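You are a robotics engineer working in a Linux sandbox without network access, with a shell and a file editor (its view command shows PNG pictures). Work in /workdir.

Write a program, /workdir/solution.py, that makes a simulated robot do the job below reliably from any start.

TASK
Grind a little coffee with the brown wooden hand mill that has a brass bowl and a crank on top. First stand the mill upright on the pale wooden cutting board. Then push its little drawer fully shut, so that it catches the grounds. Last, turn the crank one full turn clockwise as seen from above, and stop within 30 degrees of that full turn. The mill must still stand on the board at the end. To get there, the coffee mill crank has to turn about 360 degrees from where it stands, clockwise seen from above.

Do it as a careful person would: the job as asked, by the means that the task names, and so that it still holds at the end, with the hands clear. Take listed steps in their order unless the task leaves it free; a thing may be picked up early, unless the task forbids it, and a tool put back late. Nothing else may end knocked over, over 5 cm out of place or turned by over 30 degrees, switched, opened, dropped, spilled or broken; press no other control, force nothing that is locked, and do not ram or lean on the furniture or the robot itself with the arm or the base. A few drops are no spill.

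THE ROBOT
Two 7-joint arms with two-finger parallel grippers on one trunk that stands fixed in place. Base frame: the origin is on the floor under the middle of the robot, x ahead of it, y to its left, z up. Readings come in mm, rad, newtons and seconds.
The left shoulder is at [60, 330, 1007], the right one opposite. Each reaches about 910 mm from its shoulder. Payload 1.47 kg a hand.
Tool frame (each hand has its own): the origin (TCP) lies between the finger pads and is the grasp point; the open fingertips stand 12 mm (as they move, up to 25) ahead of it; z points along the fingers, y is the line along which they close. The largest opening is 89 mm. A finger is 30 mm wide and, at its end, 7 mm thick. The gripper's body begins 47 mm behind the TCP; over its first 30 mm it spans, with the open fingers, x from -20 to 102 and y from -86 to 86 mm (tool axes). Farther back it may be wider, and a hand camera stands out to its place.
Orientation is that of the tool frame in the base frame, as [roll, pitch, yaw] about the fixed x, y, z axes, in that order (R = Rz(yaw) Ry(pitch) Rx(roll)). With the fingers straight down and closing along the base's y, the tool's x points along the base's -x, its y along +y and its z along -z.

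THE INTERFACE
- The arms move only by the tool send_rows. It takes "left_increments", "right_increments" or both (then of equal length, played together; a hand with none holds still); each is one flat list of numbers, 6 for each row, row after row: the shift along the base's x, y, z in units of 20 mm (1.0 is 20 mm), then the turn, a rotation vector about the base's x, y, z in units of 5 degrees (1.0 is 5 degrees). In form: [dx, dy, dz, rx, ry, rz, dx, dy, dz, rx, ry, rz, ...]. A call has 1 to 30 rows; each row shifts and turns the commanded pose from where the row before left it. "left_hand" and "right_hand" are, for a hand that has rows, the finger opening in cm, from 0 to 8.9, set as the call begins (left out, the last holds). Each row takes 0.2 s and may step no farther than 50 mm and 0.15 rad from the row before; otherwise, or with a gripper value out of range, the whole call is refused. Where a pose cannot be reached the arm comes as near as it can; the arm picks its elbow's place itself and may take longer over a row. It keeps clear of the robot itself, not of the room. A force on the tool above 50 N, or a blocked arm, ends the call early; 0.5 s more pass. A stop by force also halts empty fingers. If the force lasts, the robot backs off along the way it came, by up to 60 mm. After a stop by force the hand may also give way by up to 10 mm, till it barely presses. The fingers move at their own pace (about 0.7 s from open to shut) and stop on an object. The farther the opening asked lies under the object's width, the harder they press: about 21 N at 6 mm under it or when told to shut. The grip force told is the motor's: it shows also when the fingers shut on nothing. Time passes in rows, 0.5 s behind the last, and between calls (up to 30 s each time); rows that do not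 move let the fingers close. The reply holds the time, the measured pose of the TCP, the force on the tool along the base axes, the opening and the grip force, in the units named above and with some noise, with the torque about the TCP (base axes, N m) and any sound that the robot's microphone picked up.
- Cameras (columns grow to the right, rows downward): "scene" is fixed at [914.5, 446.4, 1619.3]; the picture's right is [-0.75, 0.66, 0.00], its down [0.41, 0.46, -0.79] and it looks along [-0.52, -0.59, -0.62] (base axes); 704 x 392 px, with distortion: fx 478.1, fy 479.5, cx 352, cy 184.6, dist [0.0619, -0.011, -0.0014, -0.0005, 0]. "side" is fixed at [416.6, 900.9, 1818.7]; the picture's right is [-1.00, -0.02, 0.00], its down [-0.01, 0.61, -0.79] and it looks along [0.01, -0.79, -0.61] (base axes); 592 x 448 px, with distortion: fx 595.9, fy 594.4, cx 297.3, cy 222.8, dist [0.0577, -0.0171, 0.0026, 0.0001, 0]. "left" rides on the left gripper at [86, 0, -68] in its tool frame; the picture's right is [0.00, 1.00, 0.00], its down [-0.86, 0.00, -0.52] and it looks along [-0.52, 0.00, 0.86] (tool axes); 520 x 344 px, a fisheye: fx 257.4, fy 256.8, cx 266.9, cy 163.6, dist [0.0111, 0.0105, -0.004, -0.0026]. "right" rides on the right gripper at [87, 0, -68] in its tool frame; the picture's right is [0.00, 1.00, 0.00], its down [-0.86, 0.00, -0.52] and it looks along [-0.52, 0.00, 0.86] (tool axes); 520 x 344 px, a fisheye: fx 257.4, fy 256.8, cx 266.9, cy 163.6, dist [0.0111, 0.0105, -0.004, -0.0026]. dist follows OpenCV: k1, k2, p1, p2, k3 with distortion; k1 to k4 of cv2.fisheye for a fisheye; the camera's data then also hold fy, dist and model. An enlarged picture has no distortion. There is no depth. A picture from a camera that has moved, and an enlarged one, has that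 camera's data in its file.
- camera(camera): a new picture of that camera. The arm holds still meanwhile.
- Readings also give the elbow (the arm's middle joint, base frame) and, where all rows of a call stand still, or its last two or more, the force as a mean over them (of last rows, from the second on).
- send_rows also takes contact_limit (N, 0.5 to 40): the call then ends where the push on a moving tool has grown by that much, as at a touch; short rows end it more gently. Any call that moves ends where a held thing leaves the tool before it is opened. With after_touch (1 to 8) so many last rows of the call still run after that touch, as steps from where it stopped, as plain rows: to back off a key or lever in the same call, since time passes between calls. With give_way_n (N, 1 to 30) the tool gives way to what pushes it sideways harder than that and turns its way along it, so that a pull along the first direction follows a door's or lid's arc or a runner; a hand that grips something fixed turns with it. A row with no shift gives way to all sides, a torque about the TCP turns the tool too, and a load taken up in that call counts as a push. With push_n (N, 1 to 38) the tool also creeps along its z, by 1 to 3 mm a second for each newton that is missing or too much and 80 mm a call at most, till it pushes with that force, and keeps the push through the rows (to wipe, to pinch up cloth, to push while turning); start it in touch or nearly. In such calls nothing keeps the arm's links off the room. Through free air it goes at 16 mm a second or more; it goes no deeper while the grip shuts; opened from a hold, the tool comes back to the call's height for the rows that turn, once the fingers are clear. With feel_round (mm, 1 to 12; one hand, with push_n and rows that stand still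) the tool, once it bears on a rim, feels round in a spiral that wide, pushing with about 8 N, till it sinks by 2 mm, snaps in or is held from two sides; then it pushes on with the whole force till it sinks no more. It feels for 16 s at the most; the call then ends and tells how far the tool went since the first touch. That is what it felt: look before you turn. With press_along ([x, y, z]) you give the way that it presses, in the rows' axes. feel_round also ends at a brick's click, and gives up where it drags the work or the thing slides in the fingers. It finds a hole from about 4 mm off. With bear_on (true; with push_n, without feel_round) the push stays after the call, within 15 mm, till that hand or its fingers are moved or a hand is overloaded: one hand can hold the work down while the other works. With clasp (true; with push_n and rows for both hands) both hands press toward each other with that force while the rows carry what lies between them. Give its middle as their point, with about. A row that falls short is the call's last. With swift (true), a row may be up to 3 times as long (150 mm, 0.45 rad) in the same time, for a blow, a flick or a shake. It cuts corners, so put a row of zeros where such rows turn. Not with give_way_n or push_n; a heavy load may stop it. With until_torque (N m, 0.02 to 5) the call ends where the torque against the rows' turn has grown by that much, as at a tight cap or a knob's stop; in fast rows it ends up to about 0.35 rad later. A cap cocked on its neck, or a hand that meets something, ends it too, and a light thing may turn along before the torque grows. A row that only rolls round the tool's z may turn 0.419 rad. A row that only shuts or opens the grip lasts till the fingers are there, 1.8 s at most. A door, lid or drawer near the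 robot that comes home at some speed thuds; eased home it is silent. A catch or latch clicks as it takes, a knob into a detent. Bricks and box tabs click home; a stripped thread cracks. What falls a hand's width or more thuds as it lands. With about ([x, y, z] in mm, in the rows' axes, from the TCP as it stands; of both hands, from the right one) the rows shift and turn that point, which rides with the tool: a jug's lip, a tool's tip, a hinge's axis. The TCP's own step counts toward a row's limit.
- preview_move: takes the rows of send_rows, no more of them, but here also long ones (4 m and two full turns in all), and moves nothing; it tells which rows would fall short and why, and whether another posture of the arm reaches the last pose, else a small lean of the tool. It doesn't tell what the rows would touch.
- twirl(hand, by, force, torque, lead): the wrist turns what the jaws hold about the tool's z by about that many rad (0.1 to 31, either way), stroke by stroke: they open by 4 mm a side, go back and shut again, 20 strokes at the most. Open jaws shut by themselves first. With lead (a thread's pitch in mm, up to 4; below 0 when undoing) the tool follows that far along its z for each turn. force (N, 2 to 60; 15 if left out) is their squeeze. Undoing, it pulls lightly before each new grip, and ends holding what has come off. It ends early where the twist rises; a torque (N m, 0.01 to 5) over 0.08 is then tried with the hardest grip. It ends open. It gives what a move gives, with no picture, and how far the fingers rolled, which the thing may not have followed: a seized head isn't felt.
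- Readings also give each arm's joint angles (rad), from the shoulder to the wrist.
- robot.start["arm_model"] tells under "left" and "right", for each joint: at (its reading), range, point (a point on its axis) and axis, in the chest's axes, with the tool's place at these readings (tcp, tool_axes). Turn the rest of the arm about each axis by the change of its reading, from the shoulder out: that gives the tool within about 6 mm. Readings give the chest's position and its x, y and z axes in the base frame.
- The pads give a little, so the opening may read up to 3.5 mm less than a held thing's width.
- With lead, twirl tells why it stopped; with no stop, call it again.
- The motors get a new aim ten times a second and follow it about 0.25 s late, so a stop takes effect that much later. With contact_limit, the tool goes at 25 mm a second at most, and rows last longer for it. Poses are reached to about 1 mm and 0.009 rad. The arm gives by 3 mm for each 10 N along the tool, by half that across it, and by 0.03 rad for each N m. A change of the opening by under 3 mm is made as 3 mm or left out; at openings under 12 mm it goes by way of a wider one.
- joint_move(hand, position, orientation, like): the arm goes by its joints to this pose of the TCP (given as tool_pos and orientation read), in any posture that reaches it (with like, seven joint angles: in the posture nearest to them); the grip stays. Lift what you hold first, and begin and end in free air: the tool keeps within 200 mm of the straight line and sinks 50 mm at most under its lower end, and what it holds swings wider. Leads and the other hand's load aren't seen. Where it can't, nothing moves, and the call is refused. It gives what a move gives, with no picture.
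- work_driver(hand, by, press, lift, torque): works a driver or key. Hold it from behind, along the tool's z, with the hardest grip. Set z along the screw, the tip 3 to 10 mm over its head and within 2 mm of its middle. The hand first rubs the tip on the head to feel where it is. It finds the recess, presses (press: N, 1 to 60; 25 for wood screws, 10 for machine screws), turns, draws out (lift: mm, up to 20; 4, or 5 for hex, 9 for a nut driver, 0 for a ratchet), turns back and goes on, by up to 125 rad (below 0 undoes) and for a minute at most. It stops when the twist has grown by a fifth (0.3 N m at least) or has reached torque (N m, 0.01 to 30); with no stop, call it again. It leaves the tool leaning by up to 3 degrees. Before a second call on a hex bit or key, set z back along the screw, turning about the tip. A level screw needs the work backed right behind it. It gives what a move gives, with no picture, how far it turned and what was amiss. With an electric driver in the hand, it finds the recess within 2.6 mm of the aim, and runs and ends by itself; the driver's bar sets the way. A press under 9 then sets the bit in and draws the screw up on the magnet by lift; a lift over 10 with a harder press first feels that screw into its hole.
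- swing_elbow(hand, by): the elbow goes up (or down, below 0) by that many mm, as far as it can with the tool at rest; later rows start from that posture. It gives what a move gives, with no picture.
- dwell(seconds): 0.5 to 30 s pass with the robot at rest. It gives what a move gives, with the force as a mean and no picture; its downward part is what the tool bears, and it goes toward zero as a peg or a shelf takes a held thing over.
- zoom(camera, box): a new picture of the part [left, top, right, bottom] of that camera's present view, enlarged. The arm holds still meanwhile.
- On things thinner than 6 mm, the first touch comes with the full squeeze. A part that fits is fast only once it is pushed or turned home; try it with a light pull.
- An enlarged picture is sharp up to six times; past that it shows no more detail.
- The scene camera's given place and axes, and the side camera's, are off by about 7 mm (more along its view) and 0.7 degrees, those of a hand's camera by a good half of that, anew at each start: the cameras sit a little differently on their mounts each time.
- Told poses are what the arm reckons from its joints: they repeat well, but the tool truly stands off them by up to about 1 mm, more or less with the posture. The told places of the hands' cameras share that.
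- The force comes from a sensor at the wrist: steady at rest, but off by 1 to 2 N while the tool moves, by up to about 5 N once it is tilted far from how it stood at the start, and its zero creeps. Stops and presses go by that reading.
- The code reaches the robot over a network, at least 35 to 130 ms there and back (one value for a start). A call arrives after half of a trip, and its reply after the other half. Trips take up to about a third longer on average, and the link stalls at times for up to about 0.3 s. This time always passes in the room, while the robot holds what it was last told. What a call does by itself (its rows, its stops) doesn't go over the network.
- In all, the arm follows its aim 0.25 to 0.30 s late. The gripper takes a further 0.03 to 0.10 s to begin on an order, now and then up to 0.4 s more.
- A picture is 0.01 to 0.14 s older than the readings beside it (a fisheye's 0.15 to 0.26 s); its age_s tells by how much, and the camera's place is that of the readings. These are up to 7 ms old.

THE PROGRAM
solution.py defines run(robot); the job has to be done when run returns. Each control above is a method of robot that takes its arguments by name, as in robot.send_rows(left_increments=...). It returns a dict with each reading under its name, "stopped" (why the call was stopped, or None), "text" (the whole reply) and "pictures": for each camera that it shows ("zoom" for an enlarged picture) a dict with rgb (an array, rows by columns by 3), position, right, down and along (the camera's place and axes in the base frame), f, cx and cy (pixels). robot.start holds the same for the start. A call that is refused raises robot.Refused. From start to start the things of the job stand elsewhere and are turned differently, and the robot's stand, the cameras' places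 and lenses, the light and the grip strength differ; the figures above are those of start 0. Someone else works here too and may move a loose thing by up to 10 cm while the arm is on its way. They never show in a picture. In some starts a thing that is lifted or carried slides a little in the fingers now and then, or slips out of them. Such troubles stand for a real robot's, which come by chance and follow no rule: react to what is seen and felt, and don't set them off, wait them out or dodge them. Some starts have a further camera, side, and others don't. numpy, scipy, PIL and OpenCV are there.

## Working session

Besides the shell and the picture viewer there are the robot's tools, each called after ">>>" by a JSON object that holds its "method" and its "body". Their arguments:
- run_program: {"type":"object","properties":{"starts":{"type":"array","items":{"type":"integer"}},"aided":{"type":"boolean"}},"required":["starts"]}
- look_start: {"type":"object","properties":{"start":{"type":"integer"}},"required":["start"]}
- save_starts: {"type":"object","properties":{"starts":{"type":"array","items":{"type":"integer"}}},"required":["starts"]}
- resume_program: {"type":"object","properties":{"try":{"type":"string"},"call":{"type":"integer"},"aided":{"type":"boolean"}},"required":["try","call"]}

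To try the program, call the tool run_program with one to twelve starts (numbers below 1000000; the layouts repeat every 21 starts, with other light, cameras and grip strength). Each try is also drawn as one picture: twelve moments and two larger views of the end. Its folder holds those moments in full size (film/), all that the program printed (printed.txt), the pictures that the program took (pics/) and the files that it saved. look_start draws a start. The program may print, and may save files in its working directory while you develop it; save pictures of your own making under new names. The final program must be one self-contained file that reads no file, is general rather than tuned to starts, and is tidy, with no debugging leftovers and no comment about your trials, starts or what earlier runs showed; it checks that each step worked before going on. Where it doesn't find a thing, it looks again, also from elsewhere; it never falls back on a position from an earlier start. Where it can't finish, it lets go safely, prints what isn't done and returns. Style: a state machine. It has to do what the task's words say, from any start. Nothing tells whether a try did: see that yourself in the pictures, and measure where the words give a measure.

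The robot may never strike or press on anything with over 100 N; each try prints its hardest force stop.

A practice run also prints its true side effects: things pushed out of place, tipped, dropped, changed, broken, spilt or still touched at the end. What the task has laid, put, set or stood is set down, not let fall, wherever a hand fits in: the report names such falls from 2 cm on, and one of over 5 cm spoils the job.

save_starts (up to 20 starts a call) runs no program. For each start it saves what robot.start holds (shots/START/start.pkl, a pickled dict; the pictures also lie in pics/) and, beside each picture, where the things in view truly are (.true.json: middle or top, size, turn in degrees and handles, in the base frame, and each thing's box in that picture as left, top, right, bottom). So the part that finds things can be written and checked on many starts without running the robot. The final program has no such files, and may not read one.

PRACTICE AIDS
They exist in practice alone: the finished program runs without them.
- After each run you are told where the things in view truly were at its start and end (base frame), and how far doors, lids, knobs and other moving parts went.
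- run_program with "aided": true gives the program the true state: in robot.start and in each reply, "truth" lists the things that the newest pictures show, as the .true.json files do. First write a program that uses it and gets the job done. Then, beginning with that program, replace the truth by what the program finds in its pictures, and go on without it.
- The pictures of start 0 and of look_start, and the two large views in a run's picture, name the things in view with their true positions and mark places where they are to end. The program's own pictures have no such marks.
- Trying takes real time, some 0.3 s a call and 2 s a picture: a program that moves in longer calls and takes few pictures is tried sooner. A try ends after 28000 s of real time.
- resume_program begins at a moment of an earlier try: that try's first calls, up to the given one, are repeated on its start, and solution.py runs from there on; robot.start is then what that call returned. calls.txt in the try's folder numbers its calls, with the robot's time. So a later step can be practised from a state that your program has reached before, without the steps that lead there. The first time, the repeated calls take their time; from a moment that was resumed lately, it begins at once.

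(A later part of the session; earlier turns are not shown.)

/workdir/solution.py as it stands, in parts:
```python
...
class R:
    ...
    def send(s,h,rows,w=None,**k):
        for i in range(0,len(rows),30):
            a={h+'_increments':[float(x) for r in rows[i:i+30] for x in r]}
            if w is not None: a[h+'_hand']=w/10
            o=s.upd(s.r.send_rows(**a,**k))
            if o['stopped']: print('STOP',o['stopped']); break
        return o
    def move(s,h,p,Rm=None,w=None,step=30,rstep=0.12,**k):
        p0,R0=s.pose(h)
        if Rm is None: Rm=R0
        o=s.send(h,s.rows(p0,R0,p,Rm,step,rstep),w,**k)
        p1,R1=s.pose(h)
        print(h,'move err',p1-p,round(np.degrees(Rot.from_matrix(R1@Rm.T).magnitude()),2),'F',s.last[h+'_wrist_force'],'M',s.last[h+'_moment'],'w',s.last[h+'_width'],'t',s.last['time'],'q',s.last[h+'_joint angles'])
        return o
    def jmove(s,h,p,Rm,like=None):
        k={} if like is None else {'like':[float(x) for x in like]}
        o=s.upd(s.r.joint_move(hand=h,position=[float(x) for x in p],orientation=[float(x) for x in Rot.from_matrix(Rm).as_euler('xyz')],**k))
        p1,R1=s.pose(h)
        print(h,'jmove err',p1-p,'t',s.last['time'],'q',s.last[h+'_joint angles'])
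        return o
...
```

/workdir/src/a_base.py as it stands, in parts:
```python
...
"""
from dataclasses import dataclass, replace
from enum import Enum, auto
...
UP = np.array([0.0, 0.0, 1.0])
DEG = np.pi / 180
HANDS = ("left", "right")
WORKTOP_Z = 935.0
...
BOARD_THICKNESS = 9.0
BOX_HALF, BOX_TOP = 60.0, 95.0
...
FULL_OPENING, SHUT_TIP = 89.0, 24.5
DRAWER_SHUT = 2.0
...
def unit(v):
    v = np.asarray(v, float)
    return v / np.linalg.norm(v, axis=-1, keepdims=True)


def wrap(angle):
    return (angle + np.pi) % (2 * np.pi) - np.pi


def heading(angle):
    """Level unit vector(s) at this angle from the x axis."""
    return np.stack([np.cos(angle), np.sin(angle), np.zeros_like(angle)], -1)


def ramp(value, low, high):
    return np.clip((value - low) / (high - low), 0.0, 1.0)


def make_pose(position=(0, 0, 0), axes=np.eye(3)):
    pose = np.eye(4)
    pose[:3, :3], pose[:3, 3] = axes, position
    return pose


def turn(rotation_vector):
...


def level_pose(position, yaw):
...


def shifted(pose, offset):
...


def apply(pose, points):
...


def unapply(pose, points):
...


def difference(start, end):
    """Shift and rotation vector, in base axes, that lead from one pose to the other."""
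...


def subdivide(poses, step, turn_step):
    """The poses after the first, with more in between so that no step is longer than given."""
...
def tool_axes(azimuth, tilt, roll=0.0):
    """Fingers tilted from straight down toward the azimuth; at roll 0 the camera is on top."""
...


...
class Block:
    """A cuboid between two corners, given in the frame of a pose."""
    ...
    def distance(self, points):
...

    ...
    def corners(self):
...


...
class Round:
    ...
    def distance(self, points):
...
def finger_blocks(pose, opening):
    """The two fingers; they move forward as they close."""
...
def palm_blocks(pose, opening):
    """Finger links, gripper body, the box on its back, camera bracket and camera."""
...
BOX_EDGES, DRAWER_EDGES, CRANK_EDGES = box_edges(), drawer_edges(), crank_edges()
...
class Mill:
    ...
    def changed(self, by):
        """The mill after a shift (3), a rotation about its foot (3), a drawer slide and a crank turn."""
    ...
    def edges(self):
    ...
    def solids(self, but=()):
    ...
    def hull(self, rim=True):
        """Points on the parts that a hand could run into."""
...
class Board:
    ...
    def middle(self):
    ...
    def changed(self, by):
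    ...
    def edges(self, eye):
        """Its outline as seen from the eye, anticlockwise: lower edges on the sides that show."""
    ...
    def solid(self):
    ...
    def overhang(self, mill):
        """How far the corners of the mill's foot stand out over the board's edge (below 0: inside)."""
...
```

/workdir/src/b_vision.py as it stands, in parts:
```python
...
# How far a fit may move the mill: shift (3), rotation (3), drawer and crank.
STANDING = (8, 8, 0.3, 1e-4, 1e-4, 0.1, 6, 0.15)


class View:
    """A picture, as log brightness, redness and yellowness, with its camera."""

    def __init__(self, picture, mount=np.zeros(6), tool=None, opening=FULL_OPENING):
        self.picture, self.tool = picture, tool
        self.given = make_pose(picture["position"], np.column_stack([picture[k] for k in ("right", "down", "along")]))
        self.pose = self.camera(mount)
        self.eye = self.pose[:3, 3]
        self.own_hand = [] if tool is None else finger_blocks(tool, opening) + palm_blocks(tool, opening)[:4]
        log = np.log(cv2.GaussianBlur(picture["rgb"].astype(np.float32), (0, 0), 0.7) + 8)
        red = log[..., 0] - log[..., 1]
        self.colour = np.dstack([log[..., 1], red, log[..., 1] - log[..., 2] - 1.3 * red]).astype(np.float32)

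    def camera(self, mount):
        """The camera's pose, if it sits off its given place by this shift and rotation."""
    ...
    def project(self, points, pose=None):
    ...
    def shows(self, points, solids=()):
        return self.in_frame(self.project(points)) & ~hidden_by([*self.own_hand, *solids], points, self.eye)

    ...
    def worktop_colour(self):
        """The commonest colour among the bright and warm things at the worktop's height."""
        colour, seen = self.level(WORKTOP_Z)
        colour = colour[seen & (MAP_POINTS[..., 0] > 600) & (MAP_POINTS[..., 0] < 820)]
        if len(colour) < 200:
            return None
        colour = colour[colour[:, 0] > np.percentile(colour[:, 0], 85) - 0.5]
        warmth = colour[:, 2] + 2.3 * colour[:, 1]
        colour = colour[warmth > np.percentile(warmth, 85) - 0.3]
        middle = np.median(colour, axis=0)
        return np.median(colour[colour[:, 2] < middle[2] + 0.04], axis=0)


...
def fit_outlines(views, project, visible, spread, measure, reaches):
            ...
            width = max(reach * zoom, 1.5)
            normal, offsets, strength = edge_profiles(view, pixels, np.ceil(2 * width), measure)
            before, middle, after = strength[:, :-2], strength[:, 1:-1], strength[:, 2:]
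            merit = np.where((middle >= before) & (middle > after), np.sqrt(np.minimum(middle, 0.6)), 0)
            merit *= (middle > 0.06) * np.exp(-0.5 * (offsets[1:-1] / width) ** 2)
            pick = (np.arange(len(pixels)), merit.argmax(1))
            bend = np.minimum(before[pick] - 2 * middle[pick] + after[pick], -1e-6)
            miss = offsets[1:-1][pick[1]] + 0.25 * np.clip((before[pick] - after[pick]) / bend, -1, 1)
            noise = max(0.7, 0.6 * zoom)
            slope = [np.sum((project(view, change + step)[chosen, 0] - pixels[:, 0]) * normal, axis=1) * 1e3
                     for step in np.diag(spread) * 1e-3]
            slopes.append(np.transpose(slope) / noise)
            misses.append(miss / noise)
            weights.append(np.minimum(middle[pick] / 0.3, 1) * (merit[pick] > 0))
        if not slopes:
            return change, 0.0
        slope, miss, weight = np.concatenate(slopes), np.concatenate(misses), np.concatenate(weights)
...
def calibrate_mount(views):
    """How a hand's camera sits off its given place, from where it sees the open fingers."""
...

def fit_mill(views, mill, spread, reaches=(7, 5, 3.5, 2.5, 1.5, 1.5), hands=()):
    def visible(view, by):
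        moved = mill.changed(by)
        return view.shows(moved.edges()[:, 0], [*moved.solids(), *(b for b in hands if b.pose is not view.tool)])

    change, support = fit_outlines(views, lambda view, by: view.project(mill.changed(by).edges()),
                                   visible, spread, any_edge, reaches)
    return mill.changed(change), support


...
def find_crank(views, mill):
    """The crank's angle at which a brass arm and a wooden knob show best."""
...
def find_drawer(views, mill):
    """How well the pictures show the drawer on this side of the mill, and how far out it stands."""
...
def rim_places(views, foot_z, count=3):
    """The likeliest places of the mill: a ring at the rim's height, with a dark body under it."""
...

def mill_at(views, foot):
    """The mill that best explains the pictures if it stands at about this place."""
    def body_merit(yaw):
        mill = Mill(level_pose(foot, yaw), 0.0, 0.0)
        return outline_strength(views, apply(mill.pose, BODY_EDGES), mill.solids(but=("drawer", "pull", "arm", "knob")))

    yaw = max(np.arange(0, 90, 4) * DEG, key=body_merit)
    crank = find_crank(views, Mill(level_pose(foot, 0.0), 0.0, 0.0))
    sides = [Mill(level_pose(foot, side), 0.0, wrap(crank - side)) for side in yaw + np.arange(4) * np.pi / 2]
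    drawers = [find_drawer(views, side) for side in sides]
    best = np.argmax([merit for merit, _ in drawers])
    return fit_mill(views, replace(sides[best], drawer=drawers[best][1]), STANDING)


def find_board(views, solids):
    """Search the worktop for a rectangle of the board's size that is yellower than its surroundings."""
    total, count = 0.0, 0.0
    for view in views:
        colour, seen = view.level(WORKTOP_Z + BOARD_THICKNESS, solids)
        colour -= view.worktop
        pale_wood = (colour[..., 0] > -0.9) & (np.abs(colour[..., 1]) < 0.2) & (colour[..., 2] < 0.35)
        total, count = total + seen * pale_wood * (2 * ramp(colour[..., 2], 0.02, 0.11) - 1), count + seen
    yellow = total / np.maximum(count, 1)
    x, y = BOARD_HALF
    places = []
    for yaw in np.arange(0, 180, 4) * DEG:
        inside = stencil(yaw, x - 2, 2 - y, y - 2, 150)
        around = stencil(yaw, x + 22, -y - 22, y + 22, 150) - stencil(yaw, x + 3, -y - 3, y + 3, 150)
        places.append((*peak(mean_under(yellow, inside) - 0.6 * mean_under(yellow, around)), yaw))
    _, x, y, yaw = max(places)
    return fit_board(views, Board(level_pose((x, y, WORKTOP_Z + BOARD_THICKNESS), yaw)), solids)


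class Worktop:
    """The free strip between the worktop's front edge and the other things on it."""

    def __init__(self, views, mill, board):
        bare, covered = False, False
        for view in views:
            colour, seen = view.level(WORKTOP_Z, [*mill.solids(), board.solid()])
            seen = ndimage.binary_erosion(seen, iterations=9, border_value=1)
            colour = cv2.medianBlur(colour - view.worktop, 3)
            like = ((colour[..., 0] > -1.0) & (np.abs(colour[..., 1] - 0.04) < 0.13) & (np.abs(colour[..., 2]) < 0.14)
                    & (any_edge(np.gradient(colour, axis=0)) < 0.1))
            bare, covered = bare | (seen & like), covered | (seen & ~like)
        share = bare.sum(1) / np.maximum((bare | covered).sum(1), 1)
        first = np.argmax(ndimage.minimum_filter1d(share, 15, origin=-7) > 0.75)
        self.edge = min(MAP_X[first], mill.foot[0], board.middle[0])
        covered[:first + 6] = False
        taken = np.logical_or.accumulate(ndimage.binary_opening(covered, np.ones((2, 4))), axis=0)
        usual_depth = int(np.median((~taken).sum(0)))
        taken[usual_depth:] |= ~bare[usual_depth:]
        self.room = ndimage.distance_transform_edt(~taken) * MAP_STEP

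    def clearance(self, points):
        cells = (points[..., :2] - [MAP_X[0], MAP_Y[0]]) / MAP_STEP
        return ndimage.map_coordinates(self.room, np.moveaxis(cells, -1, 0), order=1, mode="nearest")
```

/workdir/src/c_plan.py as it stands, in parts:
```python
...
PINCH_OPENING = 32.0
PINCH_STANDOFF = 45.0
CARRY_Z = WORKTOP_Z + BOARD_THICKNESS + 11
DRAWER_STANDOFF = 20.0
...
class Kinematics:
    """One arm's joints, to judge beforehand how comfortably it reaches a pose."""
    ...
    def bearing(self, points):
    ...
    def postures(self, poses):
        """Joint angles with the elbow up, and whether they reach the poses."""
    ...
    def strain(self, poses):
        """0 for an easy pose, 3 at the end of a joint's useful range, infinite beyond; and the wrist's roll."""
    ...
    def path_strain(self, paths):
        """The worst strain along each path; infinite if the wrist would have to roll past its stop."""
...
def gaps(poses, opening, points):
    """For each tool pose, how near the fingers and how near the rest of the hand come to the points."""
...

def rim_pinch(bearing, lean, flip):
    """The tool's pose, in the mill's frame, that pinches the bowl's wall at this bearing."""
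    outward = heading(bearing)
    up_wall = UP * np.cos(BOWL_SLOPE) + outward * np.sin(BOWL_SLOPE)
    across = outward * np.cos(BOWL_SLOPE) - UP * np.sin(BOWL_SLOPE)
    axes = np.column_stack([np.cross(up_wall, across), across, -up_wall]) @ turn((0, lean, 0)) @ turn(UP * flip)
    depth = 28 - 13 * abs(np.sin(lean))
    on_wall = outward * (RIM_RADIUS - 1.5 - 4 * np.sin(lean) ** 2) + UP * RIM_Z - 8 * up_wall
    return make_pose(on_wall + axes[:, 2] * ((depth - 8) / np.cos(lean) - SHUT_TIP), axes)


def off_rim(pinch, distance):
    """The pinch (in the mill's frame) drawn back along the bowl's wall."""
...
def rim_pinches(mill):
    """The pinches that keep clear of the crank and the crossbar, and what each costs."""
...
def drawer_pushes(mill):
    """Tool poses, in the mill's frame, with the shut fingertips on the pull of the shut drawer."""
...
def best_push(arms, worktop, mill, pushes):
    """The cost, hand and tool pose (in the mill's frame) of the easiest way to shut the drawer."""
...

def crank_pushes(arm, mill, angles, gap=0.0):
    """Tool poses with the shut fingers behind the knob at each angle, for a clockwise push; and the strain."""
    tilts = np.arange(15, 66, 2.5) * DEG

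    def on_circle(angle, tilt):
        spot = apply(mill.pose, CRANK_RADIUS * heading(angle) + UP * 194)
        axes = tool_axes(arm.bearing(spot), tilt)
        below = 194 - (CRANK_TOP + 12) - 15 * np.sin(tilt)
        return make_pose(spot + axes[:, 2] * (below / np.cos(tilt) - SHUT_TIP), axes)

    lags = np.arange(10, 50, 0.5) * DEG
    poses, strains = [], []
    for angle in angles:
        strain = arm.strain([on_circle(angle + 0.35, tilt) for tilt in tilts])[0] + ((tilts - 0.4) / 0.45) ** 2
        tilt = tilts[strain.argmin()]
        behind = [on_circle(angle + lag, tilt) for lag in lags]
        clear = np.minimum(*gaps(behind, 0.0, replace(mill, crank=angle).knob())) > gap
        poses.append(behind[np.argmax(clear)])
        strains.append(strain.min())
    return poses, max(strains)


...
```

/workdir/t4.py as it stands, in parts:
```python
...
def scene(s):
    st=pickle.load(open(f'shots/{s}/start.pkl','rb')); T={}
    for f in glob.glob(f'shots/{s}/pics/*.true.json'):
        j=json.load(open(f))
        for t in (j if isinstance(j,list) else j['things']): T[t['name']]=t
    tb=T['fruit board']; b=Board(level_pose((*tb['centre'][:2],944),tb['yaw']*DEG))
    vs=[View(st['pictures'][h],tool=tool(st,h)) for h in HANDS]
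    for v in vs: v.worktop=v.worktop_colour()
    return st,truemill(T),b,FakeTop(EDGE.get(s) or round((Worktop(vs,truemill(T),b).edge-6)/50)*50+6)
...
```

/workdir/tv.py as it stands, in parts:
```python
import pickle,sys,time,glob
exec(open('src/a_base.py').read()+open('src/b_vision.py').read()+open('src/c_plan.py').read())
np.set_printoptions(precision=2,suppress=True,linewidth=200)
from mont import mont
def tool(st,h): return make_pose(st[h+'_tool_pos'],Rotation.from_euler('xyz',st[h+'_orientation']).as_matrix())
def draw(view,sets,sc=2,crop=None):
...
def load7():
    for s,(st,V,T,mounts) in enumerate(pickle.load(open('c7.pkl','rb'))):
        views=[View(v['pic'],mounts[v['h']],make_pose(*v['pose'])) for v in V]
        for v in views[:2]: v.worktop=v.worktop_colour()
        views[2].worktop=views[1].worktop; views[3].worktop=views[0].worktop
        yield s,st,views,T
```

```bash
cd /workdir && python - <<'EOF'
s=open('src/b_vision.py').read()
s=s.replace('''    def __init__(self, picture, mount=np.zeros(6), tool=None, opening=FULL_OPENING):
        self.picture, self.tool = picture, tool
''','''    def __init__(self, picture, tool, mount=np.zeros(6), robot_parts=(), worktop=None):
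        self.picture, self.tool, self.robot_parts = picture, tool, robot_parts
''').replace('''        self.own_hand = [] if tool is None else finger_blocks(tool, opening) + palm_blocks(tool, opening)[:4]
''','').replace("[*self.own_hand, *solids]","[*self.robot_parts, *solids]")
s=s.replace('''1.3 * red]).astype(np.float32)
''','''1.3 * red]).astype(np.float32)
        self.worktop = self.worktop_colour() if worktop is None else worktop
''')
s=s.replace('''        if len(colour) < 200:
            return None
''','''        if len(colour) < 200:
            colour = self.colour.reshape(-1, 3)
''')
s=s.replace("noise = max(0.7, 0.6 * zoom)","noise = max(0.7, 0.6 * zoom, 0.002 * view.picture[\"f\"])")
s=s.replace('''def fit_mill(views, mill, spread, reaches=(7, 5, 3.5, 2.5, 1.5, 1.5), hands=()):
    def visible(view, by):
        moved = mill.changed(by)
        return view.shows(moved.edges()[:, 0], [*moved.solids(), *(b for b in hands if b.pose is not view.tool)])
''','''def fit_mill(views, mill, spread, reaches=(7, 5, 3.5, 2.5, 1.5, 1.5)):
    def visible(view, by):
        moved = mill.changed(by)
        return view.shows(moved.edges()[:, 0], moved.solids())
''')
s=s.replace('''STANDING = (8, 8, 0.3, 1e-4, 1e-4, 0.1, 6, 0.15)
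''','''STANDING = (8, 8, 0.3, 1e-4, 1e-4, 0.1, 6, 0.15)
ASKEW = (8, 8, 6, 0.07, 0.07, 0.1, 6, 0.15)
GOOD_FIT = 0.5
''')
s=s.replace('''def mill_at(views, foot):
    """The mill that best explains the pictures if it stands at about this place."""''','''def mill_at(views, foot, former=None):
    """The mill that best explains the pictures if it stands at about this place."""''')
s=s.replace('''    best = np.argmax([merit for merit, _ in drawers])
''','''    familiar = [0 if former is None else np.cos(side.yaw - former.yaw) for side in sides]
    best = np.argmax([merit for merit, _ in drawers] + 0.5 * np.array(familiar))
''')
s=s.replace('''def find_board(views, solids):''','''def refine_mill(views, mill, board):
    """Fit a mill whose place is roughly known, resting on the board, on the worktop or on both."""
    spread = STANDING
    if board.solid().distance(mill.foot * [1, 1, 0] + UP * WORKTOP_Z) <= 0 and board.overhang(mill) < BOX_HALF - 10:
        height = board.middle[2]
    elif board.solid().distance(apply(mill.pose, BOX_EDGES[:, 0]) * [1, 1, 0] + UP * WORKTOP_Z).min() > 0:
        height = WORKTOP_Z
    else:
        height, spread = WORKTOP_Z + BOARD_THICKNESS / 2, ASKEW
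    mill, _ = fit_mill(views, replace(mill, pose=level_pose((*mill.foot[:2], height), mill.yaw)), spread)
    mill = replace(mill, crank=find_crank(views, mill), drawer=find_drawer(views, mill)[1])
    return fit_mill(views, mill, spread, (3, 2, 1.5, 1.5))


def find_mill(views, board, former=None):
    """The standing mill, or None. It is looked for where it was, and wherever a rim shows."""
    places = rim_places(views, WORKTOP_Z if former is None else former.foot[2])
    fits = [] if former is None else [refine_mill(views, former, board)]
    for place in places:
        if fits and fits[0][1] > GOOD_FIT and np.linalg.norm((place - fits[0][0].foot)[:2]) < 8:
            break
        fits.append(refine_mill(views, mill_at(views, place, former)[0], board))
        fits.sort(key=lambda fit: -fit[1])
        if fits[0][1] > GOOD_FIT:
            break
    return fits[0][0] if fits[0][1] > GOOD_FIT else None


def search_board(views, solids):''')
s=s.replace('''class Worktop:''','''def find_board(views, solids, former=None):
    """The board, or None. If it still lies where it did, the former finding is kept."""
    if former is not None:
        board, support = fit_board(views, former, solids)
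        if support > 0.7:
            shift, twist = difference(former.pose, board.pose)
            return board if np.linalg.norm(shift) + 100 * abs(twist[2]) > 6 else former
    board, support = search_board(views, solids)
    return board if support > GOOD_FIT else None


class Worktop:''')
open('src/b_vision.py','w').write(s)
s=open('src/a_base.py').read()
s=s.replace("from dataclasses import","from collections import Counter\nfrom dataclasses import")
open('src/a_base.py','w').write(s)
s=open('tv.py').read()
s=s.replace("views=[View(v['pic'],mounts[v['h']],make_pose(*v['pose'])) for v in V]\n        for v in views[:2]: v.worktop=v.worktop_colour()","views=[View(v['pic'],make_pose(*v['pose']),mounts[v['h']],finger_blocks(make_pose(*v['pose']),89)+palm_blocks(make_pose(*v['pose']),89)[:4]) for v in V]")
open('tv.py','w').write(s)
EOF
cat > src/d_job.py <<'EOF'


# ---------------------------------------------------------------- the robot

def other(hand):
    return HANDS[1 - HANDS.index(hand)]


def side_pose(hand, x, y, z, azimuth, tilt):
    """A pose given for the left hand, mirrored for the right one."""
    side = 1 if hand == "left" else -1
    return make_pose((x, side * y, z), tool_axes(side * azimuth * DEG, tilt * DEG))


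class Body:
    """The robot's arms, grippers and hand cameras, with their latest readings."""

    def __init__(self, robot):
        self.robot = robot
        self.readings = dict(robot.start)
        self.arms = {hand: Kinematics(robot.start, hand) for hand in HANDS}
        self.mounts = {hand: np.zeros(6) for hand in HANDS}
        self.worktop_colours = dict.fromkeys(HANDS)
        self.first_views = {hand: View(robot.start["pictures"][hand], self.pose(hand)) for hand in HANDS}

    def call(self, control, **arguments):
        reply = getattr(self.robot, control)(**arguments)
        self.readings.update(reply)
        return reply

    def pose(self, hand):
        axes = Rotation.from_euler("xyz", self.readings[hand + "_orientation"]).as_matrix()
        return make_pose(self.readings[hand + "_tool_pos"], axes)

    def opening(self, hand):
        return self.readings[hand + "_width"]

    def upward_force(self, hand):
        return self.call("dwell", seconds=0.5)[hand + "_wrist_force"][2]

    def is_at(self, hand, pose, tolerance=6.0):
        shift, twist = difference(self.pose(hand), pose)
        return np.linalg.norm(shift) < tolerance and np.linalg.norm(twist) < tolerance / 100

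    def rows(self, hand, poses, step):
        poses = [self.pose(hand), *subdivide([self.pose(hand), *poses], step, min(step / 200, 0.14))]
        steps = [difference(a, b) for a, b in zip(poses, poses[1:])]
        return np.array([[*shift / 20, *twist / (5 * DEG)] for shift, twist in steps])

    def follow(self, hand, poses, step=30.0, **options):
        """Move through the poses in straight rows; tells whether the hand got to the last unstopped."""
        rows = self.rows(hand, poses, step)
        for first in range(0, len(rows), 30):
            increments = {hand + "_increments": rows[first:first + 30].ravel().tolist()}
            if self.call("send_rows", **increments, **options)["stopped"]:
                return False
        return self.is_at(hand, poses[-1])

    def swing(self, hand, pose):
        """Go through free air, high over the worktop, into the arm's easiest posture for this pose."""
        if self.is_at(hand, pose):
            return
        posture = self.arms[hand].postures(pose[None])[0][0]
        try:
            self.call("joint_move", hand=hand, position=pose[:3, 3].tolist(), like=posture.tolist(),
                      orientation=Rotation.from_matrix(pose[:3, :3]).as_euler("xyz").tolist())
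        except self.robot.Refused:
            self.follow(hand, [pose])

    def set_opening(self, hand, opening):
        self.call("send_rows", **{hand + "_increments": [0.0] * 18, hand + "_hand": opening / 10})

    def look(self, hand, at=None):
        """A picture from this hand; enlarged around the points `at`, if they fill little of it."""
        tool, first = self.pose(hand), self.first_views[hand]
        picture = None
        if at is not None:
            pixels = first.project(apply(first.tool, unapply(tool, at)))
            size = np.array(first.colour.shape[1::-1])
            low, high = np.clip([pixels.min(0) - 12, pixels.max(0) + 12], 0, size).astype(int)
            if (high - low).min() > 40 and (high - low).max() < 330:
                picture = self.call("zoom", camera=hand, box=[*low.tolist(), *high.tolist()])["pictures"]["zoom"]
        if picture is None:
            picture = self.call("camera", camera=hand)["pictures"][hand]
        far, opening = self.pose(other(hand)), self.opening(other(hand))
        parts = (finger_blocks(tool, self.opening(hand)) + palm_blocks(tool, self.opening(hand))[:4]
                 + finger_blocks(far, opening) + palm_blocks(far, opening))
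        return View(picture, tool, self.mounts[hand], parts, self.worktop_colours[hand])

    def overview(self, hand):
        """A picture of the whole worktop, which also tells how the camera sits and how it renders colour."""
        self.worktop_colours[hand] = None
        view = self.look(hand)
        mount, support = calibrate_mount([self.first_views[hand], view])
        if support > 0.7:
            self.mounts[hand] = mount
        self.worktop_colours[hand] = view.worktop
        return View(view.picture, view.tool, self.mounts[hand], view.robot_parts, view.worktop)


# ---------------------------------------------------------------- the job

# Poses of the left hand (x, y, z, azimuth and tilt in degrees) from which the worktop is searched.
OVERVIEWS = ((520, 190, 1290, 0, 40), (570, 170, 1350, 0, 45), (500, 330, 1290, 0, 45), (440, 170, 1330, 0, 55))
LOOKOUT = (400, 430, 1290, -30, 55)

PINCHED = (2.5, 18.0)
CRANK_TOLERANCE = 8 * DEG


class State(Enum):
    SURVEY = auto()
    INSPECT = auto()
    DECIDE = auto()
    REACH = auto()
    LIFT = auto()
    CARRY = auto()
    SET_DOWN = auto()
    LET_GO = auto()
    SHUT_DRAWER = auto()
    TURN_CRANK = auto()
    FINISH = auto()
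    DONE = auto()


MOST_VISITS = {State.SURVEY: 8, State.REACH: 12, State.SHUT_DRAWER: 8, State.TURN_CRANK: 8}


class Stuck(Exception):
    """The job cannot be carried on."""


class Job:
    def __init__(self, robot):
        self.body = Body(robot)
        self.hand = "left"
        self.mill = self.board = self.worktop = self.transfer = None
        self.held = None        # the mill's pose in the tool's frame while it is gripped
        self.turned = 0.0       # how far the crank has gone clockwise since it was first seen
        self.drawer_pushes = 0

    def run(self):
        state, visits = State.SURVEY, Counter()
        try:
            while state is not State.DONE:
                visits[state] += 1
                if visits[state] > MOST_VISITS.get(state, 60):
                    raise Stuck(f"too many tries at {state.name}")
                state = getattr(self, state.name.lower())()
        except (Stuck, self.body.robot.Refused) as reason:
            self.give_up(reason)

    # what is known

    def note_mill(self, mill):
        if self.mill is not None:
            self.turned += wrap(self.mill.crank - mill.crank)
        self.mill = mill

    def on_board(self):
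        return self.board.overhang(self.mill) < 8 and self.mill.tilt < 3 * DEG

    def drawer_is_shut(self):
        return self.mill.drawer < DRAWER_SHUT

    def crank_to_go(self):
        return 2 * np.pi - self.turned

    def around_mill(self, margin):
        return Block(self.mill.pose, (-margin, -margin, 0), (margin, margin, 150)).corners()

    def mill_stayed(self, *hands):
        """Look at the mill again; tells whether it still stands about where it did."""
        former = self.mill
        mill = find_mill([self.body.look(hand, self.around_mill(100)) for hand in hands], self.board, former)
        if mill is None:
            return False
        self.note_mill(mill)
        shift, twist = difference(former.pose, mill.pose)
        return np.linalg.norm(shift) < 12 and np.linalg.norm(twist) < 8 * DEG

    # moving about the mill

    def viewpoint(self):
        return self.body.arms[self.hand].viewpoint(self.mill.foot)

    def take_over(self, hand):
        """Bring this hand over the mill, and the other out of its way."""
        self.hand = hand
        self.body.swing(other(hand), side_pose(other(hand), *LOOKOUT))
        self.body.swing(hand, self.viewpoint())

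    def way_to(self, near):
        """Poses from the viewpoint to one near the mill that keep the hand clear of the mill."""
        return clear_way(self.body.arms[self.hand], self.mill, self.viewpoint(), near, self.body.opening(self.hand))

    def withdraw(self, *first):
        """Back to the viewpoint, by way of these poses."""
        if first:
            self.body.follow(self.hand, first, 10)
        self.body.follow(self.hand, self.way_to(self.body.pose(self.hand))[-2::-1])
        return State.INSPECT

    def approach(self, near):
        """Go to a pose (in the mill's frame) close to it; tells whether the mill is still there."""
        way = self.way_to(self.mill.pose @ near)
        return self.body.follow(self.hand, way[1:], contact_limit=8) and self.mill_stayed(self.hand)

    # states

    def survey(self):
        for overview in OVERVIEWS:
            for hand in HANDS:
                self.body.swing(hand, side_pose(hand, *overview))
                if self.body.opening(hand) < FULL_OPENING - 1:
                    self.body.set_opening(hand, FULL_OPENING)
            views = [self.body.overview(hand) for hand in HANDS]
            rough, _ = mill_at(views, rim_places(views, WORKTOP_Z)[0], self.mill)
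            board = find_board(views, rough.solids())
            mill = board and find_mill(views, board, rough)
            if mill:
                self.note_mill(mill)
                self.board, self.worktop = board, Worktop(views, mill, board)
                return State.DECIDE
        raise Stuck("the mill or the board was not found")

    def inspect(self):
        self.take_over(self.hand)
        view = self.body.look(self.hand, self.around_mill(125))
        mill = find_mill([view], self.board, self.mill)
        if mill is None:
            return State.SURVEY
        self.note_mill(mill)
        if np.linalg.norm(mill.foot - self.board.middle) < 100:
            board = find_board([view], mill.solids(), self.board)
            if board is None:
                return State.SURVEY
            self.board = board
        return State.DECIDE

    def decide(self):
        if not self.on_board():
            return State.REACH
        if not self.drawer_is_shut():
            return State.SHUT_DRAWER
        if abs(self.crank_to_go()) > CRANK_TOLERANCE:
            return State.TURN_CRANK
        return State.FINISH

    def reach(self):
        """Choose how to move the mill, and bring the open fingers to either side of its bowl's wall."""
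        pinches = rim_pinches(self.mill)
        transfers = plan_transfers(self.body.arms, self.worktop, self.mill, self.board, dict.fromkeys(HANDS, pinches))
        if not transfers:
            raise Stuck("no way to carry the mill to the board is in reach")
        self.transfer = transfers[0]
        self.take_over(self.transfer.hand)
        if not self.mill_stayed(self.hand):
            return State.INSPECT
        self.body.set_opening(self.hand, PINCH_OPENING)
        standoff = off_rim(self.transfer.pinch, PINCH_STANDOFF)
        if not self.approach(standoff):
            return self.withdraw()
        poses = [self.mill.pose @ standoff, self.mill.pose @ self.transfer.pinch]
        if not (self.body.follow(self.hand, poses, 4, contact_limit=5) and self.mill_stayed(self.hand)):
            return self.withdraw(poses[0])
        return State.LIFT

    def lift(self):
        body, hand = self.body, self.hand
        unloaded = body.upward_force(hand)
        body.set_opening(hand, 0.0)
        self.held = np.linalg.inv(self.transfer.pinch)
        if not PINCHED[0] < body.opening(hand) < PINCHED[1]:
            return State.LET_GO
        self.held = np.linalg.inv(body.pose(hand)) @ self.mill.pose
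        raised = level_pose((*self.mill.foot[:2], CARRY_Z + 4), self.mill.yaw)
        body.follow(hand, [raised @ np.linalg.inv(self.held)], 3)
        if unloaded - body.upward_force(hand) < 4:
            return State.SET_DOWN
        return State.CARRY

    def sees_held_mill(self, view):
        """Find how the mill hangs in the fingers; tells whether it is still held well."""
        tool = self.body.pose(self.hand)
        mill, support = fit_mill([view], replace(self.mill, pose=tool @ self.held), ASKEW)
        if support < GOOD_FIT or not PINCHED[0] < self.body.opening(self.hand) < PINCHED[1]:
            return False
        self.mill = replace(self.mill, pose=mill.pose)
        self.held = np.linalg.inv(tool) @ mill.pose
        shift, twist = difference(self.transfer.pinch, np.linalg.inv(self.held))
        return np.linalg.norm(shift) < 16 and np.linalg.norm(twist) < 15 * DEG

    def carry(self):
        """Check the grip and the board, then move the mill one stretch along its route."""
        body, hand = self.body, self.hand
        view = body.look(hand)
        if not self.sees_held_mill(view):
            return State.SET_DOWN
        lookout = body.look(other(hand), Block(self.board.pose, (-170, -190, 0), (170, 190, 0)).corners())
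        board = find_board([view, lookout], self.mill.solids(), self.board)
        if board is not None and board is not self.board:
            self.board = board
            grip = {hand: (np.linalg.inv(self.held)[None], np.zeros(1))}
            transfers = plan_transfers(body.arms, self.worktop, self.mill, board, grip)
            if not transfers:
                return State.SET_DOWN
            self.transfer = replace(transfers[0], pinch=self.transfer.pinch)
        route = self.transfer.route
        if not len(route):
            return State.SET_DOWN
        lengths = np.cumsum(np.linalg.norm(np.diff(route[:, :3, 3], axis=0), axis=1))
        count = 1 + np.searchsorted(lengths, 130, side="right")
        self.transfer.route = route[count:]
        if body.follow(hand, route[:count] @ np.linalg.inv(self.held), 10):
            return State.CARRY
        return State.SET_DOWN

    def set_down(self):
        """Lower the mill until what is under it takes its weight."""
        body, hand = self.body, self.hand
        if PINCHED[0] < body.opening(hand):
            if self.transfer is not None and not len(self.transfer.route):
                body.follow(hand, [shifted(self.transfer.goal, 6 * UP) @ np.linalg.inv(self.held)], 3, contact_limit=5)
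            foot = (body.pose(hand) @ self.held)[:3, 3]
            body.follow(hand, [shifted(body.pose(hand), UP * (WORKTOP_Z - 8 - foot[2]))], 1, contact_limit=6)
            self.mill = replace(self.mill, pose=body.pose(hand) @ self.held)
        return State.LET_GO

    def let_go(self):
        self.body.set_opening(self.hand, PINCH_OPENING)
        pinch, self.held = np.linalg.inv(self.held), None
        return self.withdraw(self.body.pose(self.hand) @ np.linalg.inv(pinch) @ off_rim(pinch, PINCH_STANDOFF))

    def shut_drawer(self):
        cost, hand, push = best_push(self.body.arms, self.worktop, self.mill, drawer_pushes(self.mill))
        if not np.isfinite(cost):
            return State.REACH
        if hand != self.hand or not self.body.is_at(hand, self.viewpoint(), 30):
            self.hand = hand
            return State.INSPECT
        self.body.set_opening(hand, 0.0)
        standoff = shifted(push, (0, -self.mill.drawer - DRAWER_STANDOFF, 0))
        if not self.approach(standoff):
            return self.withdraw()
        self.drawer_pushes += 1
        home = shifted(push, (0, 1.0 + self.drawer_pushes, 0))
        self.body.follow(hand, [self.mill.pose @ standoff, self.mill.pose @ shifted(home, (0, -10, 0))], 4, contact_limit=25)
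        self.body.follow(hand, [self.mill.pose @ home], 1.5, contact_limit=25)
        self.mill = replace(self.mill, drawer=0.0)
        return self.withdraw(self.mill.pose @ standoff)

    def turn_crank(self):
        """Push the knob round with the shut fingers, and look at it after each quarter turn."""
        body, arms = self.body, self.body.arms
        round_angles = np.arange(8) * np.pi / 4
        strains = {hand: crank_pushes(arms[hand], self.mill, round_angles, 1)[1] - (hand == self.hand) for hand in HANDS}
        hand = min(HANDS, key=strains.get)
        if hand != self.hand or not body.is_at(hand, self.viewpoint(), 30):
            self.hand = hand
            return State.INSPECT
        body.set_opening(hand, 0.0)
        sense = np.sign(self.crank_to_go())

        def behind_knob():
            return crank_pushes(arms[hand], self.mill, [self.mill.crank], sense, 12)[0][0]

        if not self.approach(np.linalg.inv(self.mill.pose) @ shifted(behind_knob(), 45 * UP)):
            return self.withdraw()
        going = body.follow(hand, [shifted(behind_knob(), 45 * UP), behind_knob()], 5, contact_limit=5)
        while going and sense * self.crank_to_go() > CRANK_TOLERANCE:
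            stroke = self.crank_to_go() if abs(self.crank_to_go()) < 110 * DEG else sense * np.pi / 2
            angles = self.mill.crank - stroke * np.linspace(0, 1, 2 + int(abs(stroke) / (10 * DEG)))
            going = body.follow(hand, crank_pushes(arms[hand], self.mill, angles, sense)[0], 5, contact_limit=12)
            self.note_mill(replace(self.mill, crank=angles[-1]))
            going = self.mill_stayed(hand, other(hand)) and going and abs(wrap(self.mill.crank - angles[-1])) < 20 * DEG
        clear = behind_knob()
        if not body.is_at(hand, clear, 25):
            clear = body.pose(hand)
        return self.withdraw(clear, shifted(clear, 45 * UP))

    def finish(self):
        self.body.swing(self.hand, side_pose(self.hand, *LOOKOUT))
        print(f"The mill stands on the board with its drawer shut; the crank went {self.turned / DEG:.0f} degrees.")
        return State.DONE

    def give_up(self, reason):
        try:
            if self.held is not None:
                self.set_down()
                self.let_go()
            elif self.mill is not None:
                self.withdraw()
        except self.body.robot.Refused:
            print("The hand could not be drawn back.")
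        known = self.mill is not None
        steps = {"standing the mill on the board": known and self.on_board(),
                 "shutting the drawer": known and self.drawer_is_shut(),
                 "turning the crank once": abs(self.crank_to_go()) < 25 * DEG}
        print(f"Stopped: {reason}. Not done: {', '.join(step for step, done in steps.items() if not done) or 'nothing'}.")


def run(robot):
    Job(robot).run()
EOF
python - <<'EOF'
s=open('/workdir/src/c_plan.py').read()
s=s.replace('''def rim_pinch(bearing''','''def clear_way(arm, mill, far, near, opening):
    """Three poses from high over the mill to near it, the middle one chosen to keep clear and in reach."""
    back = -heading(arm.bearing(near[:3, 3]))
    ways = [[far, shifted(near, rise * UP + draw * back), near] for rise, draw in product((5, 40, 80, 140, 200), (0, 50))]

    def cost(way):
        poses = subdivide(way, 15, 0.15)
        gap = np.minimum(*gaps(poses, opening, mill.hull()))
        length = sum(np.linalg.norm(difference(a, b)[0]) for a, b in zip(way, way[1:]))
        return (20 * ramp(min(gap[-1], 30) - gap.min(), 0, 25) + ramp(gap, 40, 0).sum() / 4
                + min(arm.path_strain(poses), 12) + length / 100)

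    return min(ways, key=cost)


def rim_pinch(bearing''',1)
s=s.replace('''def crank_pushes(arm, mill, angles, gap=0.0):
    """Tool poses with the shut fingers behind the knob at each angle, for a clockwise push; and the strain."""''','''def crank_pushes(arm, mill, angles, sense, gap=0.0):
    """Tool poses with the shut fingers behind the knob at each angle (sense 1: clockwise), and the strain."""''')
s=s.replace("lags = np.arange(10, 50, 0.5) * DEG","lags = sense * np.arange(10, 50, 0.5) * DEG").replace("angle + 0.35, tilt","angle + 0.35 * sense, tilt")
open('/workdir/src/c_plan.py','w').write(s)
EOF
cat > dbg.py <<'EOF'


# ================= debugging (never in the final file)
import pickle, time, warnings
np.set_printoptions(precision=1, suppress=True, linewidth=200)
LOG = open('log.txt', 'w'); TRUTH = {}; LOOKS = []; SUMMARY = []
def log(*a): print(*a, file=LOG, flush=True)
def true_mill():
    if 'hand coffee mill' not in TRUTH: return None
    m = TRUTH['hand coffee mill']
    return np.array([*m['centre'][:2], m['foot_top_z'][0], m['yaw'], m.get('tilt') or 0, TRUTH.get('coffee mill drawer', {}).get('now', np.nan), TRUTH.get('coffee mill crank', {}).get('now', np.nan)], float)
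def mvec(m): return np.array([*m.foot, m.yaw / DEG, m.tilt / DEG, m.drawer, -m.crank / DEG])
def mdiff(m):
    t = true_mill()
    if t is None or m is None: return None
    d = mvec(m) - t; d[[3, 6]] = (d[[3, 6]] + 180) % 360 - 180
    return d
_call = Body.call
def call(self, control, **a):
    r = _call(self, control, **a); self.n = getattr(self, 'n', 0) + 1
    for t in r.get('truth') or []: TRUTH[t['name']] = t
    if control in ('send_rows', 'joint_move'):
        h = a.get('hand') or ('left' if 'left_increments' in a else 'right')
        log(f'  #{self.n} {control[:5]} {h} n={len(a.get(h + "_increments", [])) // 6} t={r["time"]:.0f} p', np.array(r[h + '_tool_pos']), 'F', np.array(r[h + '_wrist_force']), 'w', r[h + '_width'], 'q', np.array(r[h + '_joint angles']), r['stopped'] or '', [l for l in r['text'].split('\n') if 'ound' in l or 'short' in l] or '')
    if control == 'dwell': log(f'  #{self.n} dwell', r['left_wrist_force'], r['right_wrist_force'])
    return r
Body.call = call
_look = Body.look
def look(self, hand, at=None):
    v = _look(self, hand, at); v.id = len(LOOKS)
    LOOKS.append(dict(hand=hand, picture=v.picture, tool=v.tool, mount=self.mounts[hand], parts=[(b.pose, b.low, b.high) for b in v.robot_parts], worktop=v.worktop, truth=dict(TRUTH), n=self.n, state=CUR[0]))
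    return v
Body.look = look
_follow = Body.follow
def follow(self, hand, poses, step=30.0, **o):
    ok = _follow(self, hand, poses, step, **o)
    if not ok: d = difference(self.pose(hand), poses[-1]); log('  follow False, rest', d[0], d[1] / DEG)
    return ok
Body.follow = follow
SUP = [0]
_refine = refine_mill
def refine_mill(views, mill, board):
    r = _refine(views, mill, board); SUP.append(round(r[1], 2)); return r
_find = find_mill
def find_mill(views, board, former=None):
    SUP.clear(); m = _find(views, board, former); d = mdiff(m)
    log(f' look{len(LOOKS) - 1} mill', None if m is None else mvec(m), 'err', d, SUP, '' if m is not None else true_mill())
    if m is None: SUMMARY.append('nomill')
    elif d is not None and (np.abs(d) > [4, 4, 4, 3, 3, 4, 8]).any(): SUMMARY.append(f'err{len(LOOKS) - 1}')
    return m
_fb = fit_board
def fit_board(views, board, solids):
    r = _fb(views, board, solids); SUP.append(round(r[1], 2)); return r
_findb = find_board
def find_board(views, solids, former=None):
    SUP.clear(); b = _findb(views, solids, former); t = TRUTH.get('fruit board')
    e = None if b is None or t is None else np.r_[b.middle[:2] - t['centre'][:2], (b.yaw / DEG - t['yaw'] + 90) % 180 - 90]
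    log(f' look{len(LOOKS) - 1} board', None if b is None else (b.middle[:2], round(b.yaw / DEG)), 'err', e, SUP, 'same' if b is former else 'NEW')
    if b is None: SUMMARY.append('noboard')
    elif former is not None and b is not former: SUMMARY.append('boardmoved')
    return b
_fm = fit_mill
def fit_mill(*a, **k):
    r = _fm(*a, **k); fit_mill.last = r; return r
_held = Job.sees_held_mill
def held(self, view):
    ok = _held(self, view); m, s = fit_mill.last; d = difference(self.transfer.pinch, np.linalg.inv(self.held))
    log(f' look{len(LOOKS) - 1} held', ok, mvec(m), 'err', mdiff(m), round(s, 2), 'slid', d[0], d[1] / DEG)
    return ok
Job.sees_held_mill = held
_plan = plan_transfers
def plan_transfers(*a):
    T = _plan(*a)
    for t in T[:1]:
        p = t.pinch; out = unit(p[:3, 1] * [1, 1, 0]) * np.sign(p[:2, 1] @ p[:2, 3])
        log(f" plan {t.hand} cost {t.cost:.1f} bearing {np.arctan2(out[1], out[0]) / DEG:.0f} lean {np.arcsin(p[:3, 2] @ np.cross(UP, out)) / DEG:.0f} goal {t.goal[:3, 3].round()} yaw {np.arctan2(t.goal[1, 0], t.goal[0, 0]) / DEG:.0f}")
    return T
CUR = ['']
def _wrap(name):
    f = getattr(Job, name)
    def g(self):
        CUR[0] = name; log(name.upper(), self.hand, f'turned {self.turned / DEG:.0f}')
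        if name not in ('decide', 'inspect', 'let_go'): SUMMARY.append(name[:2].upper())
        return f(self)
    setattr(Job, name, g)
for _s in State:
    if _s is not State.DONE: _wrap(_s.name.lower())
def run(robot):
    job = Job(robot)
    try: job.run()
    finally:
        pickle.dump(LOOKS, open('looks.pkl', 'wb'))
        print(' '.join(SUMMARY), '| overhang', job.mill and round(job.board.overhang(job.mill), 1), 'calls', job.body.n)
EOF
cat > build.sh <<'EOF'
#!/bin/bash
# build.sh [final] : concatenates src into solution.py; without "final" the debug hooks are appended
cat src/a_base.py src/b_vision.py src/c_plan.py src/d_job.py > solution.py
[ "$1" = final ] || cat dbg.py >> solution.py
python -m py_compile solution.py
EOF
chmod +x build.sh && ./build.sh
```

```text
(no output)
```

>>> {"method": "run_program", "body": {"starts": [7], "aided": true}}

```text
start 7: the program ran to its end; ended at 281 s after 98 calls; force stops 0; side effects: none; picture: runs/008_start7/film.png
truly, at the start (base frame, mm): hand coffee mill middle [613.0, 176.0, 1009.0], turned -87.0 degrees; fruit board middle [576.0, -95.0, 939.0], turned -97.0 degrees; coffee mill drawer middle [553.0, 173.0, 964.0], slid to 50.0 (shut 0.0, open 70.0); coffee mill crank middle [617.0, 111.0, 1119.0], turned to -0.0 degrees (shut 0.0, open 360.0)
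truly, at the end (base frame, mm): hand coffee mill middle [613.0, -103.0, 1018.0], turned -96.0 degrees; fruit board middle [579.0, -96.0, 939.0], turned -97.0 degrees; coffee mill drawer middle [602.0, -102.0, 973.0], slid to -0.0 (shut 0.0, open 70.0); coffee mill crank middle [605.0, -168.0, 1128.0], turned to 0.3 degrees (shut 0.0, open 360.0); sweet pepper middle [795.0, -12.0, 962.0], turned -90.0 degrees
truly, parts that move: coffee mill drawer slides from 0 (shut) to 70 (open) mm: 50 at the start, -0 to 50 on the way, -0 at the end; coffee mill crank turns from 0 (shut) to 360 (open) degrees: -0 at the start, -0 to 0.3 on the way, 0.3 at the end; dishcloth drawer slides from 0 (shut) to 377 (open) mm: 0 at the start, 0 to 0 on the way, 0 at the end; pepper roaster switch turns from -8 (shut) to 8 (open) degrees: -8 at the start, -8 to -8 on the way, -8 at the end
Stopped: too many tries at SHUT_DRAWER. Not done: shutting the drawer, turning the crank once.
SU RE LI CA CA CA CA SE SH err14 SH err16 SH err18 SH err20 SH err22 SH err24 SH err26 SH err28 | overhang -0.3 calls 98
```

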